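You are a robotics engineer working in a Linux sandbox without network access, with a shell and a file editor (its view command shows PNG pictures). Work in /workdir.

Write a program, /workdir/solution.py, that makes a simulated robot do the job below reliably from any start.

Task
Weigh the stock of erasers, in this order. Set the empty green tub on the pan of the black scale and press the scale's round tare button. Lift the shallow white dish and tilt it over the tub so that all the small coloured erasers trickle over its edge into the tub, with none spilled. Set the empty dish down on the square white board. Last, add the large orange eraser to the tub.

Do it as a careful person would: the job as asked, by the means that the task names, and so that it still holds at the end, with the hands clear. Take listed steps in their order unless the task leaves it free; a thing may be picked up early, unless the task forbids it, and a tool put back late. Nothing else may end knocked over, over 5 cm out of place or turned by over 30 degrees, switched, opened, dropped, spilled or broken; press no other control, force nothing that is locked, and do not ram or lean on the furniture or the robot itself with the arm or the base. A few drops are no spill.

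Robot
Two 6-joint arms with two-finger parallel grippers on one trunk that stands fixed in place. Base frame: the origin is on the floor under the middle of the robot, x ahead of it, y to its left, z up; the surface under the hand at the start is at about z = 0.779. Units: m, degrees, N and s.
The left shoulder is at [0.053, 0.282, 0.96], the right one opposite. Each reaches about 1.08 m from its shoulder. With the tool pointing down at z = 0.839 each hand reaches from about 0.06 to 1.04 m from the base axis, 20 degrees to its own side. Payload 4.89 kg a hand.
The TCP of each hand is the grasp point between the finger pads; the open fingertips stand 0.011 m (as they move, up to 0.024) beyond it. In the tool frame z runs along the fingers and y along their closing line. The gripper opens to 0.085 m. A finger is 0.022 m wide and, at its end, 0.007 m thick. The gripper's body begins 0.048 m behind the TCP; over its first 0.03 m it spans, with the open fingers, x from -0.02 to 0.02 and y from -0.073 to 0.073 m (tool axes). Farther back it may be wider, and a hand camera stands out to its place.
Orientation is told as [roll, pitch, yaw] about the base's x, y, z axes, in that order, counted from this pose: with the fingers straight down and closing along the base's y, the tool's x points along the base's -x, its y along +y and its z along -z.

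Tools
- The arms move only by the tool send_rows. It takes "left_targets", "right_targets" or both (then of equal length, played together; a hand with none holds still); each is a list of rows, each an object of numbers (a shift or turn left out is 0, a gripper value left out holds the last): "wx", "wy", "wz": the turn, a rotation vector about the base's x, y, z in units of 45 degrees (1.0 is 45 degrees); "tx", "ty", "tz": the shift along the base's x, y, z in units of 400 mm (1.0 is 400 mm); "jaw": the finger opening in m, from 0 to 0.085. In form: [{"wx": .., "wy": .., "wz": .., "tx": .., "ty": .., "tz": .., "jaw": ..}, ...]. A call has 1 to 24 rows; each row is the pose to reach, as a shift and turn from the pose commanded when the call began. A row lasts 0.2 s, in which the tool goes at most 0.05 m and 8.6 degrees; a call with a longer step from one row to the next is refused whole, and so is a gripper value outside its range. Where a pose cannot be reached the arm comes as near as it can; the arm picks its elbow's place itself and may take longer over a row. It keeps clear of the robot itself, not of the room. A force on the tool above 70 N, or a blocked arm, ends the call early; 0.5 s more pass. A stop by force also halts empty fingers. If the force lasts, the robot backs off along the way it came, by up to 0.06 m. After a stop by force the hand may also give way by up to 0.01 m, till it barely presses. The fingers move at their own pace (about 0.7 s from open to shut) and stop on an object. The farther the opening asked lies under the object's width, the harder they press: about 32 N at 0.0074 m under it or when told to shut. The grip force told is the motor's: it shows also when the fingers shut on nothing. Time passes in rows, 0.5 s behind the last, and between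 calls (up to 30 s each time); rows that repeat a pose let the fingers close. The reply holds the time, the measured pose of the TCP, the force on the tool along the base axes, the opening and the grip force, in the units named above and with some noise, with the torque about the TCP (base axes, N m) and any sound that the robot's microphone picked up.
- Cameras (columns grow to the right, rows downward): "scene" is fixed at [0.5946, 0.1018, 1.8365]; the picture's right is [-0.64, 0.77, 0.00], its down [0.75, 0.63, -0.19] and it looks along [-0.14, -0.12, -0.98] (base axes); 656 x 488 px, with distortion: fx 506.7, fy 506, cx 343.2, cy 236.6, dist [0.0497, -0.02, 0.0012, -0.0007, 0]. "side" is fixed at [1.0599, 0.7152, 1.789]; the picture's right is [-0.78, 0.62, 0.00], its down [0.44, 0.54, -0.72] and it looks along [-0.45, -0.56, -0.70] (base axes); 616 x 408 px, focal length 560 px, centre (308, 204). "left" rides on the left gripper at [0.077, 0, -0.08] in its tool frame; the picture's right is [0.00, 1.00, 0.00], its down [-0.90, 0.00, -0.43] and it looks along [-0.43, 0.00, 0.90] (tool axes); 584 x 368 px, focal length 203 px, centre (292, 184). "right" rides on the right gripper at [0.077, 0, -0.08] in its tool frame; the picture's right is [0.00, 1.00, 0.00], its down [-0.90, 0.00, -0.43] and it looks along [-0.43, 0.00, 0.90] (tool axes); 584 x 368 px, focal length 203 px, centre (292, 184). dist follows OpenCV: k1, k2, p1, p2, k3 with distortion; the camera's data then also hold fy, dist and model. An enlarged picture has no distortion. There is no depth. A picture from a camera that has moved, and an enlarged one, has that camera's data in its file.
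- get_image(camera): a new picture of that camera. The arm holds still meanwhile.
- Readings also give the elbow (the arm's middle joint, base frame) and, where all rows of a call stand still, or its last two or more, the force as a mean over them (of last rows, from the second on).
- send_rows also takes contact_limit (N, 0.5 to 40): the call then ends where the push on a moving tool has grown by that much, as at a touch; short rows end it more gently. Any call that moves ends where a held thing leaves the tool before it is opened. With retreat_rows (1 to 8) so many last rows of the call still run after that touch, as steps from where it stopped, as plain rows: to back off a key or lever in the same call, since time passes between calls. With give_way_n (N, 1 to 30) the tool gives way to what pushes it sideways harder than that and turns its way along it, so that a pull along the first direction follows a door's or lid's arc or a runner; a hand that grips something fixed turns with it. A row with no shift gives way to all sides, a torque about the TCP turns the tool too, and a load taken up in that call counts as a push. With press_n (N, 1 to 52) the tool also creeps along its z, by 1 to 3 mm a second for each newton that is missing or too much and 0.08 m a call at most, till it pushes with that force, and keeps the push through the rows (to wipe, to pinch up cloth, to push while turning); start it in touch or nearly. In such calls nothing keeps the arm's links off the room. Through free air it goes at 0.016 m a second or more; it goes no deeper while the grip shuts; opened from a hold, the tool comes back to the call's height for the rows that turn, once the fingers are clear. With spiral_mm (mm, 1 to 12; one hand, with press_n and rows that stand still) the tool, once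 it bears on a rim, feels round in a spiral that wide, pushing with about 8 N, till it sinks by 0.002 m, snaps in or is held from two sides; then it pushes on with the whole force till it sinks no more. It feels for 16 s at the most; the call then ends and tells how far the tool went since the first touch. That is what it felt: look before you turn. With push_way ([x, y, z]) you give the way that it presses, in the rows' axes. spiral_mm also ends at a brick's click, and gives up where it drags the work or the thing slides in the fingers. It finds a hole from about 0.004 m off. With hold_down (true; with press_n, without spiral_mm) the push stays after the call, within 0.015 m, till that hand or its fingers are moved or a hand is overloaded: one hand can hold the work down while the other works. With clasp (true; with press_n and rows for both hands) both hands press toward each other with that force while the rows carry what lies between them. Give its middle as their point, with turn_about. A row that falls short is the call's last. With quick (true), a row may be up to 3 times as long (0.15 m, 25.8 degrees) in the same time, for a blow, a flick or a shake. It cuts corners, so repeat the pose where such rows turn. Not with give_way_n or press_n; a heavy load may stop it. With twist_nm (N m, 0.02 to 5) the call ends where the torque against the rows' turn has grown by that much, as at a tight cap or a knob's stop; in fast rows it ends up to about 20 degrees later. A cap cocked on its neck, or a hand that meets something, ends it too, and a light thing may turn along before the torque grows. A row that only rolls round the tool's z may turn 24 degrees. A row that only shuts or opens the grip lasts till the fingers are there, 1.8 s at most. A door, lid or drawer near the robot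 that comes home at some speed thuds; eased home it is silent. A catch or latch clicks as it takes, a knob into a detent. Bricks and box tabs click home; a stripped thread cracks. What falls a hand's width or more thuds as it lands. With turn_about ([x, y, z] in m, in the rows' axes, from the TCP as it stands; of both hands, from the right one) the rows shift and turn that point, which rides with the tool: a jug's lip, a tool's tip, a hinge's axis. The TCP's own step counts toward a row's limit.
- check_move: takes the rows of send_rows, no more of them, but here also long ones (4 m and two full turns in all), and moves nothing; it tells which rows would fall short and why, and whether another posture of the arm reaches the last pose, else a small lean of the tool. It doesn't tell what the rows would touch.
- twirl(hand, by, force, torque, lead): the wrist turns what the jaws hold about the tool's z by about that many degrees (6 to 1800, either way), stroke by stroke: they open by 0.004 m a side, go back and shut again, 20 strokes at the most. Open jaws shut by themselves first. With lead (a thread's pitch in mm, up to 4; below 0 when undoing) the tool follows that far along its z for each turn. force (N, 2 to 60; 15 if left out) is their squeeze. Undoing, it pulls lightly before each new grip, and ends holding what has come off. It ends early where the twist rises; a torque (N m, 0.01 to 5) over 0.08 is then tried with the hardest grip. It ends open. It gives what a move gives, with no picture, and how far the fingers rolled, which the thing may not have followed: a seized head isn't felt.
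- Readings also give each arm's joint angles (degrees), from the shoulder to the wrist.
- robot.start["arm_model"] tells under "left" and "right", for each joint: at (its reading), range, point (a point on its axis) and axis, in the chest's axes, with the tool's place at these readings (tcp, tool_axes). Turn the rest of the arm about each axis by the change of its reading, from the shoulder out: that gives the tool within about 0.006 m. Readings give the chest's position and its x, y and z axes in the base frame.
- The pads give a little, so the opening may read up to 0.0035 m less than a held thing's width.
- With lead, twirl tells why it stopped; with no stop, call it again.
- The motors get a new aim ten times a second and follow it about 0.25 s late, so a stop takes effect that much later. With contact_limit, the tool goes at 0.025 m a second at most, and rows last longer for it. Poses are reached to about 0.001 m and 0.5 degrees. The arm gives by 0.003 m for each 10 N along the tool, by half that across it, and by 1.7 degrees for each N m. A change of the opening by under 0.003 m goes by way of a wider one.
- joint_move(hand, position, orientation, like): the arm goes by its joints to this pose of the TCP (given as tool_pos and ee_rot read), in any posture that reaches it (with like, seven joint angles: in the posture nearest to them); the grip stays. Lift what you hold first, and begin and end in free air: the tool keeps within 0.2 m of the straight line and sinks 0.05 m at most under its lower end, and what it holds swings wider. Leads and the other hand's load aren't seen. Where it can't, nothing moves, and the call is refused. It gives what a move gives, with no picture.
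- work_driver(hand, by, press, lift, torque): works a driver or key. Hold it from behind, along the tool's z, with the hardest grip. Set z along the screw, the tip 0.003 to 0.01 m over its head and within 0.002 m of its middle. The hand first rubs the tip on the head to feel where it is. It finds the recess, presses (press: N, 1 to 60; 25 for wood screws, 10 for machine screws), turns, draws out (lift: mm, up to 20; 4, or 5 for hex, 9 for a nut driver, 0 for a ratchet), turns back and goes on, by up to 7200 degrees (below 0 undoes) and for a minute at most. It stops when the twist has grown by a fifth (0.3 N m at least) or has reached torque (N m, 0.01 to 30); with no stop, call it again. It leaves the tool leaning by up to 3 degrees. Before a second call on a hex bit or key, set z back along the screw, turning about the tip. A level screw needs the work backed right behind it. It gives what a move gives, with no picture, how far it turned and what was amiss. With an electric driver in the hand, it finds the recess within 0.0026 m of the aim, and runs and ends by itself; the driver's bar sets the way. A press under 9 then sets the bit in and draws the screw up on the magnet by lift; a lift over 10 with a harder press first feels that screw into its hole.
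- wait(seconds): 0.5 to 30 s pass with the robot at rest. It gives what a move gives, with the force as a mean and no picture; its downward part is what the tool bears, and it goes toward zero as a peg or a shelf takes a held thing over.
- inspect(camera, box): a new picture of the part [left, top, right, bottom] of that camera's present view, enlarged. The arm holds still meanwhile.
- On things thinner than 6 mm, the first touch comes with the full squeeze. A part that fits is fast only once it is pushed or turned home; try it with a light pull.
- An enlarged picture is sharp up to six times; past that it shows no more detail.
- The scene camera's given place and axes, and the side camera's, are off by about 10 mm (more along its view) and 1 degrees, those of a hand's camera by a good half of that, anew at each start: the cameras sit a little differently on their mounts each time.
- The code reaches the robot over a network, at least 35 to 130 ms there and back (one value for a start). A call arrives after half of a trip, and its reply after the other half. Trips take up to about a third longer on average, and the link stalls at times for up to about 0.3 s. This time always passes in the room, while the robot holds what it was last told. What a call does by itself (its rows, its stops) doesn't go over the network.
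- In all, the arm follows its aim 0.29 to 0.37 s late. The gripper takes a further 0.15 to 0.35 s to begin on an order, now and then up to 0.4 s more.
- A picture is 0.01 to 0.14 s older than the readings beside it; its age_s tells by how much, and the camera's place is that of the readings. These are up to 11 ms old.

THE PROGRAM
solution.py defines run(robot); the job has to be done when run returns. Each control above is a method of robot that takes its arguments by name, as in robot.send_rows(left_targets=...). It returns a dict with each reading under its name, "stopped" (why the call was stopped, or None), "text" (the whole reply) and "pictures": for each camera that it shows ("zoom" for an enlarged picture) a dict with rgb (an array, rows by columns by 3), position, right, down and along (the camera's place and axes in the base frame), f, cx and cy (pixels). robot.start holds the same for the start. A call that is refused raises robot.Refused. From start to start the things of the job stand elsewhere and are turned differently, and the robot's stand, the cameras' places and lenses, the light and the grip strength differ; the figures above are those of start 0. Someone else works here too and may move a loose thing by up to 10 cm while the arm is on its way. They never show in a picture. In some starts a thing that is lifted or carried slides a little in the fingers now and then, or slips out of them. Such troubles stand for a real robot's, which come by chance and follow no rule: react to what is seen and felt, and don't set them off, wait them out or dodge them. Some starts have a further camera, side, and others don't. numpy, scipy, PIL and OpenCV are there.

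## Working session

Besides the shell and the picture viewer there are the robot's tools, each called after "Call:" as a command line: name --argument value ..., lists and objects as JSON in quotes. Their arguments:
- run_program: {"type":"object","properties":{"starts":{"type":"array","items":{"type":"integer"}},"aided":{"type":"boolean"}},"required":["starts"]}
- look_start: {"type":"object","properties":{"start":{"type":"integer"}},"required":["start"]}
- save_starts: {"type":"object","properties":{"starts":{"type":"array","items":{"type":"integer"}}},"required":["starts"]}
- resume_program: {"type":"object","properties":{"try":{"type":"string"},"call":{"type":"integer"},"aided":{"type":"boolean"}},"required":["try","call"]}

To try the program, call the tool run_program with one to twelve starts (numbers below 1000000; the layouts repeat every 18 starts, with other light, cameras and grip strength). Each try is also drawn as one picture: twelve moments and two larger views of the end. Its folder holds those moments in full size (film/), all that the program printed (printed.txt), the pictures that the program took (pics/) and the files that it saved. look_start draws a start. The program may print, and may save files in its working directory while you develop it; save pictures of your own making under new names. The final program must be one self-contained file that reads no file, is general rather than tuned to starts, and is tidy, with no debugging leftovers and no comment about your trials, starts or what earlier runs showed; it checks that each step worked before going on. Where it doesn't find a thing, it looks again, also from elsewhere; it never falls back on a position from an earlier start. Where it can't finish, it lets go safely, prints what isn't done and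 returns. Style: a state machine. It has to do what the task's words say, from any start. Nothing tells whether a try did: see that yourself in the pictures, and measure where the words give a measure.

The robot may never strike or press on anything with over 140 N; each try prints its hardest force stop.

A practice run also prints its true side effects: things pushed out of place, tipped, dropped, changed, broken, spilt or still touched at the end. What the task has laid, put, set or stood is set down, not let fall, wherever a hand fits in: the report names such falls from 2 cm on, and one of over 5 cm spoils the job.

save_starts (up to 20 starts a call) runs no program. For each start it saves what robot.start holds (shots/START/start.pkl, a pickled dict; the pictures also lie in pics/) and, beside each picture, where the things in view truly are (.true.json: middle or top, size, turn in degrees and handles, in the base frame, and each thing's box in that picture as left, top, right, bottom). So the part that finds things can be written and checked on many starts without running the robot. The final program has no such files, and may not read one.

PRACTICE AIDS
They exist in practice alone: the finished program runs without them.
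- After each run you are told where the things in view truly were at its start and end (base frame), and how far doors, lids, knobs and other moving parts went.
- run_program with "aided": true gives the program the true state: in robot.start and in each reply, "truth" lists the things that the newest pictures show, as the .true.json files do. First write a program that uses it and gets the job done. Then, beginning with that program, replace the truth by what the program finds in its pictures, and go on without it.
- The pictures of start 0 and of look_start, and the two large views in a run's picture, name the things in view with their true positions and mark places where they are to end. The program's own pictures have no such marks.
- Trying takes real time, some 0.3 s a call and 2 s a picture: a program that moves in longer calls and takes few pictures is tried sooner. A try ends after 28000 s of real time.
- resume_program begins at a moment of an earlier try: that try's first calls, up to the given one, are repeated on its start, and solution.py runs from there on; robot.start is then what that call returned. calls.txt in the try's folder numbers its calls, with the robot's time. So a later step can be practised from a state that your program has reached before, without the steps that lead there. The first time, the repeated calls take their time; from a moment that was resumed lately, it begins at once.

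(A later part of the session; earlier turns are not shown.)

Call:
run_program --starts '[1000,1001,1002,1003,1004,1005,1006,1007,1008,1009,1010,1011]'

```text
start 1000: the program ran to its end; ended at 211 s after 116 calls; force stops 0; side effects: none; picture: runs/029_start1000/film.png
truly, at the start (base frame, m): small parts tub middle [0.765, -0.185, 0.812], turned -95.0 degrees; kitchen scale pan top [0.758, 0.18, 0.778], turned -90.0 degrees; kitchen scale tare button middle [0.654, 0.125, 0.779], slid to -0.0 (shut 0.0, open 0.002); eraser dish middle [0.52, 0.18, 0.77], turned -90.0 degrees; small block eraser middle [0.508, 0.2, 0.768], turned -90.0 degrees; small block eraser middle [0.508, 0.16, 0.768], turned -90.0 degrees; small block eraser middle [0.534, 0.2, 0.768], turned -90.0 degrees; small block eraser middle [0.534, 0.16, 0.768], turned -90.0 degrees; square work board middle [0.711, -0.101, 0.782], turned -89.0 degrees; eraser middle [0.895, 0.23, 0.766], turned 88.0 degrees; shavings bin middle [0.51, 0.403, 0.859], turned -96.0 degrees; electric pencil sharpener middle [0.523, 0.391, 0.84], turned -96.0 degrees; small barrel plug middle [0.514, 0.337, 0.781], turned -6.0 degrees; steel ruler middle [0.503, -0.071, 0.78], turned -90.0 degrees; sharpened pencil middle [0.659, -0.055, 0.789], turned -174.0 degrees; sticky note middle [0.7, -0.102, 0.785], turned -84.0 degrees
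truly, at the end (base frame, m): small parts tub middle [0.758, 0.181, 0.805], turned -102.0 degrees; kitchen scale pan top [0.758, 0.18, 0.778], turned -90.0 degrees; kitchen scale tare button middle [0.654, 0.125, 0.779], slid to -0.0 (shut 0.0, open 0.002); eraser dish middle [0.738, -0.173, 0.795], turned -156.0 degrees; small block eraser middle [0.742, 0.174, 0.786], turned -102.0 degrees; small block eraser middle [0.749, 0.211, 0.786], turned 78.0 degrees; small block eraser middle [0.767, 0.167, 0.786], turned -101.0 degrees; small block eraser middle [0.772, 0.197, 0.786], turned 79.0 degrees; square work board middle [0.711, -0.101, 0.782], turned -89.0 degrees; eraser middle [0.756, 0.18, 0.797], turned 169.0 degrees; sticky note middle [0.7, -0.102, 0.785], turned -84.0 degrees; sharpened pencil middle [0.659, -0.055, 0.789], turned -174.0 degrees; sharpened pencil middle [0.656, -0.034, 0.789], turned -176.0 degrees; unsharpened pencil middle [0.674, -0.014, 0.789], turned -177.0 degrees; unsharpened pencil middle [0.674, -0.006, 0.789], turned -177.0 degrees; unsharpened pencil middle [0.675, 0.003, 0.789], turned -177.0 degrees
truly, parts that move: kitchen scale tare button slides from 0 (shut) to 2 (open) mm: -0 at the start, -0 to 1.5 on the way, -0 at the end; clamp lever turns from -3 (shut) to 75 (open) degrees: -0.5 at the start, -0.5 to -0.5 on the way, -0.5 at the end
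Done.

start 1001: the program ran to its end; ended at 202 s after 117 calls; force stops 0; side effects: none; picture: runs/029_start1001/film.png
truly, at the start (base frame, m): small parts tub middle [0.74, -0.181, 0.812], turned -67.0 degrees; kitchen scale pan top [0.758, 0.18, 0.778], turned -90.0 degrees; kitchen scale tare button middle [0.654, 0.125, 0.779], slid to -0.0 (shut 0.0, open 0.002); eraser dish middle [0.52, 0.18, 0.77], turned -90.0 degrees; small block eraser middle [0.508, 0.2, 0.768], turned -90.0 degrees; small block eraser middle [0.508, 0.16, 0.768], turned -90.0 degrees; small block eraser middle [0.534, 0.2, 0.768], turned -90.0 degrees; small block eraser middle [0.534, 0.16, 0.768], turned -90.0 degrees; square work board middle [0.711, -0.101, 0.782], turned -89.0 degrees; eraser middle [0.94, 0.272, 0.766], turned -43.0 degrees; electric pencil sharpener middle [0.523, 0.391, 0.84], turned -96.0 degrees; shavings bin middle [0.51, 0.403, 0.859], turned -96.0 degrees; sticky note middle [0.7, -0.102, 0.785], turned -84.0 degrees; small barrel plug middle [0.514, 0.337, 0.781], turned -6.0 degrees; sharpened pencil middle [0.659, -0.055, 0.789], turned -174.0 degrees; unsharpened pencil middle [0.669, 0.032, 0.789], turned -176.0 degrees
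truly, at the end (base frame, m): small parts tub middle [0.759, 0.179, 0.805], turned -100.0 degrees; kitchen scale pan top [0.758, 0.18, 0.778], turned -90.0 degrees; kitchen scale tare button middle [0.654, 0.125, 0.779], slid to -0.0 (shut 0.0, open 0.002); eraser dish middle [0.74, -0.172, 0.795], turned -156.0 degrees; small block eraser middle [0.743, 0.173, 0.786], turned -102.0 degrees; small block eraser middle [0.75, 0.204, 0.786], turned 79.0 degrees; small block eraser middle [0.769, 0.166, 0.786], turned -99.0 degrees; small block eraser middle [0.775, 0.201, 0.786], turned 79.0 degrees; square work board middle [0.711, -0.101, 0.782], turned -89.0 degrees; eraser middle [0.755, 0.178, 0.797], turned -101.0 degrees; sticky note middle [0.7, -0.102, 0.785], turned -84.0 degrees; sharpened pencil middle [0.659, -0.055, 0.789], turned -174.0 degrees; sharpened pencil middle [0.656, -0.034, 0.789], turned -176.0 degrees; unsharpened pencil middle [0.674, -0.014, 0.789], turned -177.0 degrees; unsharpened pencil middle [0.674, -0.006, 0.789], turned -177.0 degrees; unsharpened pencil middle [0.675, 0.003, 0.789], turned -177.0 degrees
truly, parts that move: kitchen scale tare button slides from 0 (shut) to 2 (open) mm: -0 at the start, -0 to 1.4 on the way, -0 at the end; clamp lever turns from -3 (shut) to 75 (open) degrees: -0.5 at the start, -0.5 to -0.5 on the way, -0.5 at the end
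Done.

start 1002: the program ran to its end; ended at 200 s after 116 calls; force stops 0; side effects: none; picture: runs/029_start1002/film.png
truly, at the start (base frame, m): small parts tub middle [0.654, -0.146, 0.812], turned -67.0 degrees; kitchen scale pan top [0.758, 0.23, 0.778], turned -90.0 degrees; kitchen scale tare button middle [0.654, 0.175, 0.779], slid to -0.0 (shut 0.0, open 0.002); eraser dish middle [0.52, 0.23, 0.77], turned -90.0 degrees; small block eraser middle [0.508, 0.25, 0.768], turned -90.0 degrees; small block eraser middle [0.508, 0.21, 0.768], turned -90.0 degrees; small block eraser middle [0.534, 0.25, 0.768], turned -90.0 degrees; small block eraser middle [0.534, 0.21, 0.768], turned -90.0 degrees; square work board middle [0.712, -0.051, 0.782], turned -89.0 degrees; eraser middle [0.905, 0.223, 0.766], turned -102.0 degrees; shavings bin middle [0.51, 0.453, 0.859], turned -96.0 degrees; electric pencil sharpener middle [0.523, 0.441, 0.84], turned -96.0 degrees; small barrel plug middle [0.514, 0.387, 0.781], turned -6.0 degrees; steel ruler middle [0.503, -0.021, 0.78], turned -90.0 degrees; sticky note middle [0.7, -0.052, 0.785], turned -84.0 degrees; sharpened pencil middle [0.659, -0.005, 0.789], turned -174.0 degrees
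truly, at the end (base frame, m): small parts tub middle [0.761, 0.232, 0.805], turned -96.0 degrees; kitchen scale pan top [0.758, 0.23, 0.778], turned -90.0 degrees; kitchen scale tare button middle [0.654, 0.175, 0.779], slid to -0.0 (shut 0.0, open 0.002); eraser dish middle [0.74, -0.123, 0.795], turned -154.0 degrees; small block eraser middle [0.747, 0.222, 0.786], turned -96.0 degrees; small block eraser middle [0.751, 0.254, 0.786], turned 82.0 degrees; small block eraser middle [0.773, 0.221, 0.786], turned -96.0 degrees; small block eraser middle [0.776, 0.251, 0.786], turned 84.0 degrees; square work board middle [0.711, -0.051, 0.782], turned -89.0 degrees; eraser middle [0.76, 0.233, 0.797], turned -95.0 degrees; sticky note middle [0.7, -0.052, 0.785], turned -84.0 degrees; sharpened pencil middle [0.659, -0.005, 0.789], turned -174.0 degrees; sharpened pencil middle [0.656, 0.016, 0.789], turned -176.0 degrees; unsharpened pencil middle [0.674, 0.036, 0.789], turned -177.0 degrees; unsharpened pencil middle [0.674, 0.045, 0.789], turned -177.0 degrees; unsharpened pencil middle [0.675, 0.053, 0.789], turned -177.0 degrees
truly, parts that move: kitchen scale tare button slides from 0 (shut) to 2 (open) mm: -0 at the start, -0 to 1.6 on the way, -0 at the end; clamp lever turns from -3 (shut) to 75 (open) degrees: -0.5 at the start, -0.5 to -0.5 on the way, -0.5 at the end
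Done.

start 1003: the program ran to its end; ended at 205 s after 123 calls; force stops 0; side effects: none; picture: runs/029_start1003/film.png
truly, at the start (base frame, m): small parts tub middle [0.523, -0.199, 0.812], turned -101.0 degrees; kitchen scale pan top [0.658, 0.13, 0.778], turned -90.0 degrees; kitchen scale tare button middle [0.554, 0.075, 0.779], slid to -0.0 (shut 0.0, open 0.002); eraser dish middle [0.42, 0.13, 0.77], turned -90.0 degrees; small block eraser middle [0.408, 0.15, 0.768], turned -90.0 degrees; small block eraser middle [0.408, 0.11, 0.768], turned -90.0 degrees; small block eraser middle [0.434, 0.15, 0.768], turned -90.0 degrees; small block eraser middle [0.434, 0.11, 0.768], turned -90.0 degrees; square work board middle [0.611, -0.151, 0.782], turned -89.0 degrees; eraser middle [0.862, 0.153, 0.766], turned 24.0 degrees; sharpener rotor middle [0.423, 0.341, 0.874], turned to -0.0 degrees (shut 0.0, open 360.0); sticky note middle [0.6, -0.152, 0.785], turned -84.0 degrees; sharpened pencil middle [0.559, -0.105, 0.789], turned -174.0 degrees; sharpened pencil middle [0.556, -0.084, 0.789], turned -176.0 degrees; unsharpened pencil middle [0.574, -0.064, 0.789], turned -177.0 degrees; unsharpened pencil middle [0.574, -0.056, 0.789], turned -177.0 degrees
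truly, at the end (base frame, m): small parts tub middle [0.658, 0.131, 0.805], turned -110.0 degrees; kitchen scale pan top [0.658, 0.13, 0.778], turned -90.0 degrees; kitchen scale tare button middle [0.554, 0.075, 0.779], slid to -0.0 (shut 0.0, open 0.002); eraser dish middle [0.639, -0.223, 0.795], turned -163.0 degrees; small block eraser middle [0.643, 0.126, 0.786], turned -111.0 degrees; small block eraser middle [0.667, 0.154, 0.79], turned 77.0 degrees; small block eraser middle [0.667, 0.116, 0.791], turned -112.0 degrees; small block eraser middle [0.681, 0.141, 0.786], turned 65.0 degrees; square work board middle [0.611, -0.151, 0.782], turned -89.0 degrees; eraser middle [0.655, 0.128, 0.803], turned -20.0 degrees; sticky note middle [0.6, -0.152, 0.785], turned -84.0 degrees; sharpened pencil middle [0.559, -0.105, 0.789], turned -174.0 degrees; sharpened pencil middle [0.556, -0.084, 0.789], turned -176.0 degrees; unsharpened pencil middle [0.574, -0.064, 0.789], turned -177.0 degrees; unsharpened pencil middle [0.574, -0.056, 0.789], turned -177.0 degrees; unsharpened pencil middle [0.575, -0.047, 0.789], turned -177.0 degrees
truly, parts that move: kitchen scale tare button slides from 0 (shut) to 2 (open) mm: -0 at the start, -0 to 1.5 on the way, -0 at the end; sharpener rotor turns from 0 (shut) to 360 (open) degrees: -0 at the start, -0 to -0 on the way, -0 at the end; clamp lever turns from -3 (shut) to 75 (open) degrees: -0.5 at the start, -0.5 to -0.5 on the way, -0.5 at the end
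Done.

start 1004: the program ran to its end; ended at 240 s after 122 calls; force stops 0; side effects: none; picture: runs/029_start1004/film.png
truly, at the start (base frame, m): small parts tub middle [0.653, -0.155, 0.812], turned -33.0 degrees; kitchen scale pan top [0.758, 0.23, 0.778], turned -90.0 degrees; kitchen scale tare button middle [0.654, 0.175, 0.779], slid to -0.0 (shut 0.0, open 0.002); eraser dish middle [0.52, 0.23, 0.77], turned -90.0 degrees; small block eraser middle [0.508, 0.25, 0.768], turned -90.0 degrees; small block eraser middle [0.508, 0.21, 0.768], turned -90.0 degrees; small block eraser middle [0.534, 0.25, 0.768], turned -90.0 degrees; small block eraser middle [0.534, 0.21, 0.768], turned -90.0 degrees; square work board middle [0.712, -0.051, 0.782], turned -89.0 degrees; eraser middle [0.933, 0.166, 0.766], turned 170.0 degrees; shavings bin middle [0.51, 0.453, 0.859], turned -96.0 degrees; electric pencil sharpener middle [0.523, 0.441, 0.84], turned -96.0 degrees; small barrel plug middle [0.514, 0.387, 0.781], turned -6.0 degrees; unsharpened pencil middle [0.669, 0.082, 0.789], turned -176.0 degrees; kitchen scale middle [0.74, 0.23, 0.769], turned -90.0 degrees; unsharpened pencil middle [0.671, 0.062, 0.789], turned -177.0 degrees
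truly, at the end (base frame, m): small parts tub middle [0.761, 0.232, 0.805], turned -95.0 degrees; kitchen scale pan top [0.758, 0.23, 0.778], turned -90.0 degrees; kitchen scale tare button middle [0.654, 0.175, 0.779], slid to -0.0 (shut 0.0, open 0.002); eraser dish middle [0.741, -0.123, 0.795], turned -154.0 degrees; small block eraser middle [0.746, 0.226, 0.786], turned -95.0 degrees; small block eraser middle [0.75, 0.262, 0.786], turned 84.0 degrees; small block eraser middle [0.772, 0.224, 0.786], turned -95.0 degrees; small block eraser middle [0.775, 0.256, 0.786], turned 85.0 degrees; square work board middle [0.711, -0.051, 0.782], turned -89.0 degrees; eraser middle [0.76, 0.232, 0.797], turned 84.0 degrees; sticky note middle [0.7, -0.052, 0.785], turned -84.0 degrees; sharpened pencil middle [0.659, -0.005, 0.789], turned -174.0 degrees; sharpened pencil middle [0.656, 0.016, 0.789], turned -176.0 degrees; unsharpened pencil middle [0.674, 0.036, 0.789], turned -177.0 degrees; unsharpened pencil middle [0.674, 0.045, 0.789], turned -177.0 degrees; unsharpened pencil middle [0.675, 0.053, 0.789], turned -177.0 degrees
truly, parts that move: kitchen scale tare button slides from 0 (shut) to 2 (open) mm: -0 at the start, -0 to 1.5 on the way, -0 at the end; clamp lever turns from -3 (shut) to 75 (open) degrees: -0.5 at the start, -0.5 to -0.5 on the way, -0.5 at the end
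Done.

start 1005: the program ran to its end; ended at 269 s after 159 calls; force stops 0; side effects: none; picture: runs/029_start1005/film.png
truly, at the start (base frame, m): small parts tub middle [0.718, -0.25, 0.812], turned -48.0 degrees; kitchen scale pan top [0.758, 0.13, 0.778], turned -90.0 degrees; kitchen scale tare button middle [0.654, 0.075, 0.779], slid to -0.0 (shut 0.0, open 0.002); eraser dish middle [0.52, 0.13, 0.77], turned -90.0 degrees; small block eraser middle [0.508, 0.15, 0.768], turned -90.0 degrees; small block eraser middle [0.508, 0.11, 0.768], turned -90.0 degrees; small block eraser middle [0.534, 0.15, 0.768], turned -90.0 degrees; small block eraser middle [0.534, 0.11, 0.768], turned -90.0 degrees; square work board middle [0.711, -0.151, 0.782], turned -89.0 degrees; eraser middle [0.957, 0.157, 0.766], turned -97.0 degrees; shavings bin middle [0.51, 0.353, 0.859], turned -96.0 degrees; electric pencil sharpener middle [0.523, 0.341, 0.84], turned -96.0 degrees; small barrel plug middle [0.514, 0.287, 0.781], turned -6.0 degrees; steel ruler middle [0.503, -0.121, 0.78], turned -90.0 degrees
truly, at the end (base frame, m): small parts tub middle [0.763, 0.134, 0.805], turned -103.0 degrees; kitchen scale pan top [0.758, 0.13, 0.778], turned -90.0 degrees; kitchen scale tare button middle [0.654, 0.075, 0.779], slid to -0.0 (shut 0.0, open 0.002); eraser dish middle [0.74, -0.223, 0.795], turned -158.0 degrees; small block eraser middle [0.747, 0.128, 0.786], turned -102.0 degrees; small block eraser middle [0.754, 0.158, 0.786], turned 77.0 degrees; small block eraser middle [0.772, 0.122, 0.786], turned -102.0 degrees; small block eraser middle [0.778, 0.151, 0.786], turned 78.0 degrees; square work board middle [0.711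, -0.151, 0.782], turned -89.0 degrees; eraser middle [0.762, 0.133, 0.797], turned -102.0 degrees; sticky note middle [0.7, -0.152, 0.785], turned -84.0 degrees; sharpened pencil middle [0.659, -0.105, 0.789], turned -174.0 degrees; sharpened pencil middle [0.656, -0.084, 0.789], turned -176.0 degrees; unsharpened pencil middle [0.674, -0.064, 0.789], turned -177.0 degrees; unsharpened pencil middle [0.674, -0.056, 0.789], turned -177.0 degrees; unsharpened pencil middle [0.675, -0.047, 0.789], turned -177.0 degrees
truly, parts that move: kitchen scale tare button slides from 0 (shut) to 2 (open) mm: -0 at the start, -0 to 1.5 on the way, -0 at the end; clamp lever turns from -3 (shut) to 75 (open) degrees: -0.5 at the start, -0.5 to -0.5 on the way, -0.5 at the end
ADD_ERASER: the fingers did not get hold of the large eraser
Done.

start 1006: the program ran to its end; ended at 272 s after 144 calls; force stops 0; side effects: none; picture: runs/029_start1006/film.png
truly, at the start (base frame, m): small parts tub middle [0.631, -0.219, 0.812], turned -160.0 degrees; kitchen scale pan top [0.658, 0.13, 0.778], turned -90.0 degrees; kitchen scale tare button middle [0.554, 0.075, 0.779], slid to -0.0 (shut 0.0, open 0.002); eraser dish middle [0.42, 0.13, 0.77], turned -90.0 degrees; small block eraser middle [0.408, 0.15, 0.768], turned -90.0 degrees; small block eraser middle [0.408, 0.11, 0.768], turned -90.0 degrees; small block eraser middle [0.434, 0.15, 0.768], turned -90.0 degrees; small block eraser middle [0.434, 0.11, 0.768], turned -90.0 degrees; square work board middle [0.611, -0.151, 0.782], turned -89.0 degrees; eraser middle [0.878, 0.132, 0.766], turned 69.0 degrees; electric pencil sharpener middle [0.423, 0.341, 0.84], turned -96.0 degrees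; shavings bin middle [0.41, 0.353, 0.859], turned -96.0 degrees; kitchen scale middle [0.64, 0.13, 0.769], turned -90.0 degrees; small barrel plug middle [0.414, 0.287, 0.781], turned -6.0 degrees; unsharpened pencil middle [0.568, -0.018, 0.789], turned -176.0 degrees; sticky note middle [0.6, -0.152, 0.785], turned -84.0 degrees
truly, at the end (base frame, m): small parts tub middle [0.658, 0.131, 0.805], turned -108.0 degrees; kitchen scale pan top [0.658, 0.13, 0.778], turned -90.0 degrees; kitchen scale tare button middle [0.554, 0.075, 0.779], slid to -0.0 (shut 0.0, open 0.002); eraser dish middle [0.64, -0.224, 0.795], turned -163.0 degrees; small block eraser middle [0.643, 0.126, 0.786], turned -108.0 degrees; small block eraser middle [0.654, 0.161, 0.786], turned 71.0 degrees; small block eraser middle [0.667, 0.116, 0.786], turned -108.0 degrees; small block eraser middle [0.679, 0.153, 0.786], turned 72.0 degrees; square work board middle [0.611, -0.151, 0.782], turned -89.0 degrees; eraser middle [0.656, 0.132, 0.797], turned 162.0 degrees; sticky note middle [0.6, -0.152, 0.785], turned -84.0 degrees; sharpened pencil middle [0.559, -0.105, 0.789], turned -174.0 degrees; sharpened pencil middle [0.556, -0.084, 0.789], turned -176.0 degrees; unsharpened pencil middle [0.574, -0.064, 0.789], turned -177.0 degrees; unsharpened pencil middle [0.574, -0.056, 0.789], turned -177.0 degrees; unsharpened pencil middle [0.575, -0.047, 0.789], turned -177.0 degrees
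truly, parts that move: kitchen scale tare button slides from 0 (shut) to 2 (open) mm: -0 at the start, -0 to 1.4 on the way, -0 at the end; clamp lever turns from -3 (shut) to 75 (open) degrees: -0.5 at the start, -0.5 to -0.5 on the way, -0.5 at the end
ADD_ERASER: the fingers did not get hold of the large eraser
Done.

start 1007: the program ran to its end; ended at 202 s after 116 calls; force stops 0; side effects: none; picture: runs/029_start1007/film.png
truly, at the start (base frame, m): small parts tub middle [0.549, -0.213, 0.812], turned -11.0 degrees; kitchen scale pan top [0.658, 0.18, 0.778], turned -90.0 degrees; kitchen scale tare button middle [0.554, 0.125, 0.779], slid to -0.0 (shut 0.0, open 0.002); eraser dish middle [0.42, 0.18, 0.77], turned -90.0 degrees; small block eraser middle [0.408, 0.2, 0.768], turned -90.0 degrees; small block eraser middle [0.408, 0.16, 0.768], turned -90.0 degrees; small block eraser middle [0.434, 0.2, 0.768], turned -90.0 degrees; small block eraser middle [0.434, 0.16, 0.768], turned -90.0 degrees; square work board middle [0.611, -0.101, 0.782], turned -89.0 degrees; eraser middle [0.859, 0.15, 0.766], turned 33.0 degrees; electric pencil sharpener middle [0.423, 0.391, 0.84], turned -96.0 degrees; shavings bin middle [0.41, 0.403, 0.859], turned -96.0 degrees; kitchen scale middle [0.64, 0.18, 0.769], turned -90.0 degrees; small barrel plug middle [0.414, 0.337, 0.781], turned -6.0 degrees; unsharpened pencil middle [0.569, 0.032, 0.789], turned -176.0 degrees; unsharpened pencil middle [0.571, 0.012, 0.789], turned -177.0 degrees
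truly, at the end (base frame, m): small parts tub middle [0.659, 0.182, 0.805], turned -103.0 degrees; kitchen scale pan top [0.658, 0.18, 0.778], turned -90.0 degrees; kitchen scale tare button middle [0.554, 0.125, 0.779], slid to -0.0 (shut 0.0, open 0.002); eraser dish middle [0.64, -0.174, 0.795], turned -161.0 degrees; small block eraser middle [0.643, 0.176, 0.786], turned -103.0 degrees; small block eraser middle [0.652, 0.212, 0.786], turned 77.0 degrees; small block eraser middle [0.669, 0.172, 0.786], turned -103.0 degrees; small block eraser middle [0.677, 0.204, 0.786], turned 77.0 degrees; square work board middle [0.611, -0.101, 0.782], turned -89.0 degrees; eraser middle [0.657, 0.18, 0.797], turned -13.0 degrees; sticky note middle [0.6, -0.102, 0.785], turned -84.0 degrees; sharpened pencil middle [0.559, -0.055, 0.789], turned -174.0 degrees; sharpened pencil middle [0.556, -0.034, 0.789], turned -176.0 degrees; unsharpened pencil middle [0.574, -0.014, 0.789], turned -177.0 degrees; unsharpened pencil middle [0.574, -0.006, 0.789], turned -177.0 degrees; unsharpened pencil middle [0.575, 0.003, 0.789], turned -177.0 degrees
truly, parts that move: kitchen scale tare button slides from 0 (shut) to 2 (open) mm: -0 at the start, -0 to 1.5 on the way, -0 at the end; clamp lever turns from -3 (shut) to 75 (open) degrees: -0.5 at the start, -0.5 to -0.5 on the way, -0.5 at the end
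Done.

start 1008: the program ran to its end; ended at 199 s after 116 calls; force stops 0; side effects: none; picture: runs/029_start1008/film.png
truly, at the start (base frame, m): small parts tub middle [0.512, -0.168, 0.812], turned 53.0 degrees; kitchen scale pan top [0.658, 0.18, 0.778], turned -90.0 degrees; kitchen scale tare button middle [0.554, 0.125, 0.779], slid to -0.0 (shut 0.0, open 0.002); eraser dish middle [0.42, 0.18, 0.77], turned -90.0 degrees; small block eraser middle [0.408, 0.2, 0.768], turned -90.0 degrees; small block eraser middle [0.408, 0.16, 0.768], turned -90.0 degrees; small block eraser middle [0.434, 0.2, 0.768], turned -90.0 degrees; small block eraser middle [0.434, 0.16, 0.768], turned -90.0 degrees; square work board middle [0.611, -0.101, 0.782], turned -89.0 degrees; eraser middle [0.797, 0.152, 0.766], turned -51.0 degrees; sticky note middle [0.6, -0.102, 0.785], turned -84.0 degrees; sharpened pencil middle [0.559, -0.055, 0.789], turned -174.0 degrees; sharpened pencil middle [0.556, -0.034, 0.789], turned -176.0 degrees; electric pencil sharpener middle [0.423, 0.391, 0.84], turned -96.0 degrees; shavings bin middle [0.41, 0.403, 0.859], turned -96.0 degrees; unsharpened pencil middle [0.574, -0.014, 0.789], turned -177.0 degrees
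truly, at the end (base frame, m): small parts tub middle [0.656, 0.181, 0.805], turned 77.0 degrees; kitchen scale pan top [0.658, 0.18, 0.778], turned -90.0 degrees; kitchen scale tare button middle [0.554, 0.125, 0.779], slid to -0.0 (shut 0.0, open 0.002); eraser dish middle [0.639, -0.173, 0.795], turned -161.0 degrees; small block eraser middle [0.642, 0.177, 0.786], turned -102.0 degrees; small block eraser middle [0.649, 0.208, 0.786], turned 77.0 degrees; small block eraser middle [0.667, 0.17, 0.786], turned -102.0 degrees; small block eraser middle [0.674, 0.201, 0.786], turned 77.0 degrees; square work board middle [0.611, -0.101, 0.782], turned -89.0 degrees; eraser middle [0.655, 0.182, 0.797], turned -12.0 degrees; sticky note middle [0.6, -0.102, 0.785], turned -84.0 degrees; sharpened pencil middle [0.559, -0.055, 0.789], turned -174.0 degrees; sharpened pencil middle [0.556, -0.034, 0.789], turned -176.0 degrees; unsharpened pencil middle [0.574, -0.014, 0.789], turned -177.0 degrees; unsharpened pencil middle [0.574, -0.006, 0.789], turned -177.0 degrees; unsharpened pencil middle [0.575, 0.003, 0.789], turned -177.0 degrees
truly, parts that move: kitchen scale tare button slides from 0 (shut) to 2 (open) mm: -0 at the start, -0 to 1.4 on the way, -0 at the end; clamp lever turns from -3 (shut) to 75 (open) degrees: -0.5 at the start, -0.5 to -0.5 on the way, -0.5 at the end
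Done.

start 1009: the program ran to its end; ended at 337 s after 183 calls; force stops 0; side effects: none; picture: runs/029_start1009/film.png
truly, at the start (base frame, m): small parts tub middle [0.603, -0.198, 0.813], turned -2.0 degrees; kitchen scale pan top [0.658, 0.13, 0.778], turned -90.0 degrees; kitchen scale tare button middle [0.554, 0.075, 0.779], slid to -0.0 (shut 0.0, open 0.002); eraser dish middle [0.42, 0.13, 0.77], turned -90.0 degrees; small block eraser middle [0.408, 0.15, 0.768], turned -90.0 degrees; small block eraser middle [0.408, 0.11, 0.768], turned -90.0 degrees; small block eraser middle [0.434, 0.15, 0.768], turned -90.0 degrees; small block eraser middle [0.434, 0.11, 0.768], turned -90.0 degrees; square work board middle [0.611, -0.151, 0.782], turned -89.0 degrees; eraser middle [0.846, 0.124, 0.766], turned 30.0 degrees; sticky note middle [0.6, -0.152, 0.785], turned -84.0 degrees; sharpened pencil middle [0.559, -0.105, 0.789], turned -174.0 degrees; shavings bin middle [0.41, 0.353, 0.859], turned -96.0 degrees; sharpened pencil middle [0.556, -0.084, 0.789], turned -176.0 degrees; electric pencil sharpener middle [0.423, 0.341, 0.84], turned -96.0 degrees; steel ruler middle [0.403, -0.121, 0.78], turned -90.0 degrees
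truly, at the end (base frame, m): small parts tub middle [0.655, 0.132, 0.805], turned 72.0 degrees; kitchen scale pan top [0.656, 0.13, 0.778], turned -91.0 degrees; kitchen scale tare button middle [0.552, 0.076, 0.779], slid to -0.0 (shut 0.0, open 0.002); eraser dish middle [0.639, -0.225, 0.795], turned -163.0 degrees; small block eraser middle [0.64, 0.126, 0.786], turned -109.0 degrees; small block eraser middle [0.651, 0.158, 0.786], turned 72.0 degrees; small block eraser middle [0.665, 0.117, 0.786], turned -109.0 degrees; small block eraser middle [0.676, 0.153, 0.786], turned 71.0 degrees; square work board middle [0.611, -0.151, 0.782], turned -89.0 degrees; eraser middle [0.654, 0.132, 0.797], turned -19.0 degrees; sticky note middle [0.6, -0.152, 0.785], turned -84.0 degrees; sharpened pencil middle [0.559, -0.105, 0.789], turned -174.0 degrees; sharpened pencil middle [0.556, -0.084, 0.789], turned -176.0 degrees; unsharpened pencil middle [0.574, -0.064, 0.789], turned -177.0 degrees; unsharpened pencil middle [0.574, -0.056, 0.789], turned -177.0 degrees; unsharpened pencil middle [0.575, -0.047, 0.789], turned -177.0 degrees
truly, parts that move: kitchen scale tare button slides from 0 (shut) to 2 (open) mm: -0 at the start, -0 to 1.5 on the way, -0 at the end; clamp lever turns from -3 (shut) to 75 (open) degrees: -0.5 at the start, -0.5 to -0.5 on the way, -0.5 at the end
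ADD_ERASER: the fingers did not get hold of the large eraser
ADD_ERASER: the fingers are 0.0000 apart, so the large eraser is not held right
Done.

start 1010: the program ran to its end; ended at 212 s after 120 calls; force stops 0; side effects: none; picture: runs/029_start1010/film.png
truly, at the start (base frame, m): small parts tub middle [0.619, -0.197, 0.812], turned -23.0 degrees; kitchen scale pan top [0.708, 0.18, 0.778], turned -90.0 degrees; kitchen scale tare button middle [0.604, 0.125, 0.779], slid to -0.0 (shut 0.0, open 0.002); eraser dish middle [0.47, 0.18, 0.77], turned -90.0 degrees; small block eraser middle [0.458, 0.2, 0.768], turned -90.0 degrees; small block eraser middle [0.458, 0.16, 0.768], turned -90.0 degrees; small block eraser middle [0.484, 0.2, 0.768], turned -90.0 degrees; small block eraser middle [0.484, 0.16, 0.768], turned -90.0 degrees; square work board middle [0.661, -0.101, 0.782], turned -89.0 degrees; eraser middle [0.893, 0.226, 0.766], turned -86.0 degrees; electric pencil sharpener middle [0.473, 0.391, 0.84], turned -96.0 degrees; small barrel plug middle [0.464, 0.337, 0.781], turned -6.0 degrees; sticky note middle [0.65, -0.102, 0.785], turned -84.0 degrees; sharpened pencil middle [0.609, -0.055, 0.789], turned -174.0 degrees; steel ruler middle [0.453, -0.071, 0.78], turned -90.0 degrees
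truly, at the end (base frame, m): small parts tub middle [0.709, 0.179, 0.805], turned -105.0 degrees; kitchen scale pan top [0.708, 0.18, 0.778], turned -90.0 degrees; eraser dish middle [0.687, -0.174, 0.795], turned -158.0 degrees; small block eraser middle [0.692, 0.172, 0.791], turned -105.0 degrees; small block eraser middle [0.7, 0.2, 0.786], turned 73.0 degrees; small block eraser middle [0.716, 0.165, 0.786], turned -105.0 degrees; small block eraser middle [0.725, 0.198, 0.786], turned 75.0 degrees; square work board middle [0.661, -0.101, 0.782], turned -89.0 degrees; eraser middle [0.707, 0.176, 0.803], turned -14.0 degrees; sticky note middle [0.65, -0.102, 0.785], turned -84.0 degrees; sharpened pencil middle [0.609, -0.055, 0.789], turned -174.0 degrees; sharpened pencil middle [0.606, -0.034, 0.789], turned -176.0 degrees; unsharpened pencil middle [0.624, -0.014, 0.789], turned -177.0 degrees; unsharpened pencil middle [0.624, -0.006, 0.789], turned -177.0 degrees; unsharpened pencil middle [0.625, 0.003, 0.789], turned -177.0 degrees; unsharpened pencil middle [0.621, 0.012, 0.789], turned -177.0 degrees
truly, parts that move: kitchen scale tare button slides from 0 (shut) to 2 (open) mm: -0 at the start, -0 to 1.5 on the way, -0 at the end; clamp lever turns from -3 (shut) to 75 (open) degrees: -0.5 at the start, -0.5 to -0.5 on the way, -0.5 at the end
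Done.

start 1011: the program ran to its end; ended at 199 s after 116 calls; force stops 0; side effects: none; picture: runs/029_start1011/film.png
truly, at the start (base frame, m): small parts tub middle [0.605, -0.194, 0.812], turned 0.0 degrees; kitchen scale pan top [0.658, 0.18, 0.778], turned -90.0 degrees; kitchen scale tare button middle [0.554, 0.125, 0.779], slid to -0.0 (shut 0.0, open 0.002); eraser dish middle [0.42, 0.18, 0.77], turned -90.0 degrees; small block eraser middle [0.408, 0.2, 0.768], turned -90.0 degrees; small block eraser middle [0.408, 0.16, 0.768], turned -90.0 degrees; small block eraser middle [0.434, 0.2, 0.768], turned -90.0 degrees; small block eraser middle [0.434, 0.16, 0.768], turned -90.0 degrees; square work board middle [0.611, -0.101, 0.782], turned -89.0 degrees; eraser middle [0.808, 0.222, 0.766], turned -13.0 degrees; shavings bin middle [0.41, 0.403, 0.859], turned -96.0 degrees; electric pencil sharpener middle [0.423, 0.391, 0.84], turned -96.0 degrees; kitchen scale middle [0.64, 0.18, 0.769], turned -90.0 degrees; small barrel plug middle [0.414, 0.337, 0.781], turned -6.0 degrees; unsharpened pencil middle [0.569, 0.032, 0.789], turned -176.0 degrees; unsharpened pencil middle [0.571, 0.012, 0.789], turned -177.0 degrees
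truly, at the end (base frame, m): small parts tub middle [0.658, 0.182, 0.805], turned 76.0 degrees; kitchen scale pan top [0.658, 0.18, 0.778], turned -90.0 degrees; kitchen scale tare button middle [0.554, 0.125, 0.779], slid to -0.0 (shut 0.0, open 0.002); eraser dish middle [0.639, -0.173, 0.795], turned -161.0 degrees; small block eraser middle [0.644, 0.179, 0.786], turned -106.0 degrees; small block eraser middle [0.651, 0.208, 0.786], turned 74.0 degrees; small block eraser middle [0.669, 0.172, 0.786], turned -102.0 degrees; small block eraser middle [0.675, 0.202, 0.786], turned 78.0 degrees; square work board middle [0.611, -0.101, 0.782], turned -89.0 degrees; eraser middle [0.658, 0.18, 0.797], turned -14.0 degrees; sticky note middle [0.6, -0.102, 0.785], turned -84.0 degrees; sharpened pencil middle [0.559, -0.055, 0.789], turned -174.0 degrees; sharpened pencil middle [0.556, -0.034, 0.789], turned -176.0 degrees; unsharpened pencil middle [0.574, -0.014, 0.789], turned -177.0 degrees; unsharpened pencil middle [0.574, -0.006, 0.789], turned -177.0 degrees; unsharpened pencil middle [0.575, 0.003, 0.789], turned -177.0 degrees
truly, parts that move: kitchen scale tare button slides from 0 (shut) to 2 (open) mm: -0 at the start, -0 to 1.4 on the way, -0 at the end; clamp lever turns from -3 (shut) to 75 (open) degrees: -0.5 at the start, -0.5 to -0.5 on the way, -0.5 at the end
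Done.
```

```bash
cd /workdir && ls runs/029_start1009/pics | sed -n '50,200p' | grep png | tr '\n' ' '; python - <<'E'
import glob,cv2,numpy as np
ims=[]
for r in sorted(glob.glob('runs/029_*')):
    p=sorted(glob.glob(r+'/pics/*left.png'))
    row=[]
    for q in (p[-2],):
        im=cv2.imread(q); im=im[20:260,130:450].copy(); cv2.putText(im,r[-4:],(4,14),0,0.5,(0,0,255),1); ims.append(im)
cv2.imwrite('v/ends.png',np.vstack([np.hstack(ims[i:i+4]) for i in (0,4,8)]))
E
```

```text
087_left.png 090_left.png 092_left.png 094_left.png 097_left.png 100_left.png 106_left.png 111_left.png 115_left.png 118_left.png 129_left.png 132_left.png 136_left.png 139_left.png 142_left.png 159_left.png 161_left.png 170_left.png 176_left.png 182_left.png 186_left.png 189_left.png 192_left.png 195_left.png 201_left.png 204_left.png 213_left.png 216_left.png 
```

View /workdir/v/ends.png

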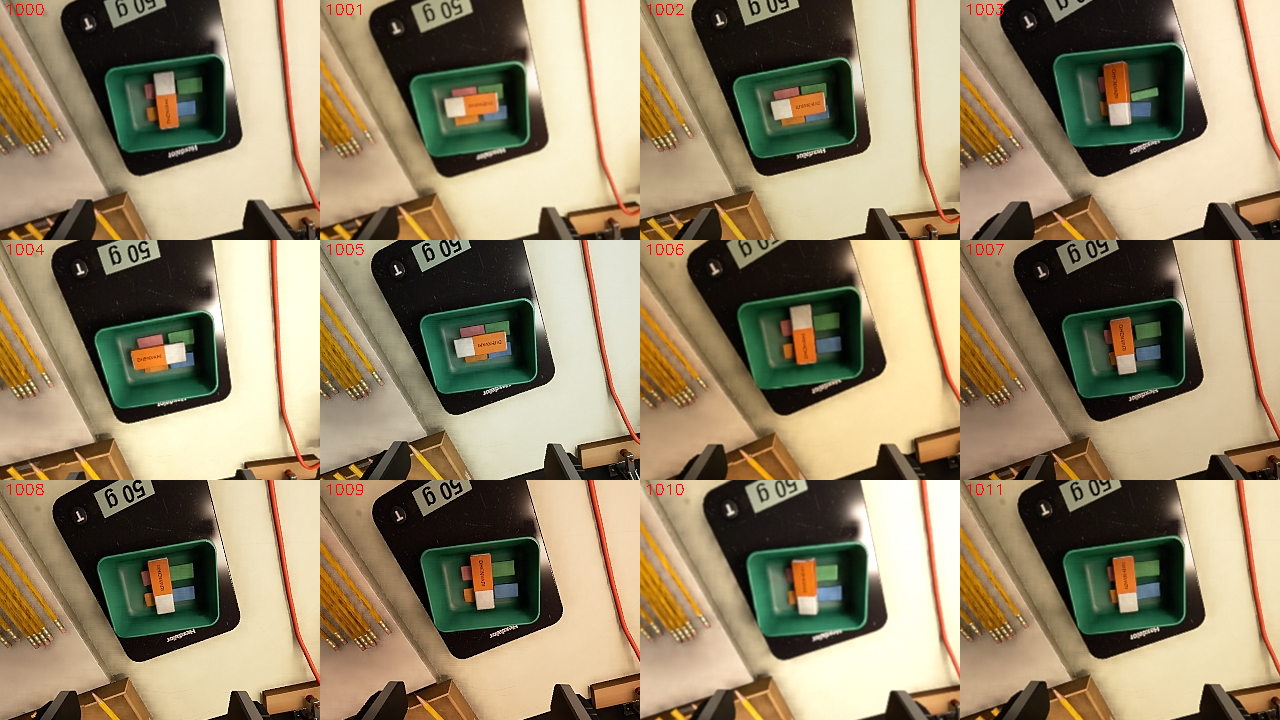

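```bash
cd /workdir && for s in 1005 1006; do ls runs/029_start$s/pics | grep left.png | tail -16 | sed 's/_left.png//' | tr '\n' ' '; echo; done; python - <<'E'
import glob,cv2,numpy as np
def row(s,idx):
    p=sorted(glob.glob('runs/029_start%d/pics/*left.png'%s)); out=[]
    for i in idx:
        im=cv2.resize(cv2.imread(p[i]),(320,202),interpolation=cv2.INTER_AREA); cv2.putText(im,'%d %s'%(s,p[i][-12:-9]),(4,14),0,0.5,(0,0,255),1); out.append(im)
    return np.hstack(out)
cv2.imwrite('v/tr.png',np.vstack([row(1009,[-19,-15,-14,-13]),row(1009,[-12,-11,-10,-9]),row(1009,[-6,-5,-4,-3]),row(1005,[-11,-10,-6,-5]),row(1006,[-11,-10,-6,-5])]))
E
```

```text
106 111 114 123 134 137 141 144 150 156 158 167 173 176 185 188 
093 096 099 105 110 114 118 130 133 136 140 143 157 160 169 173 
```

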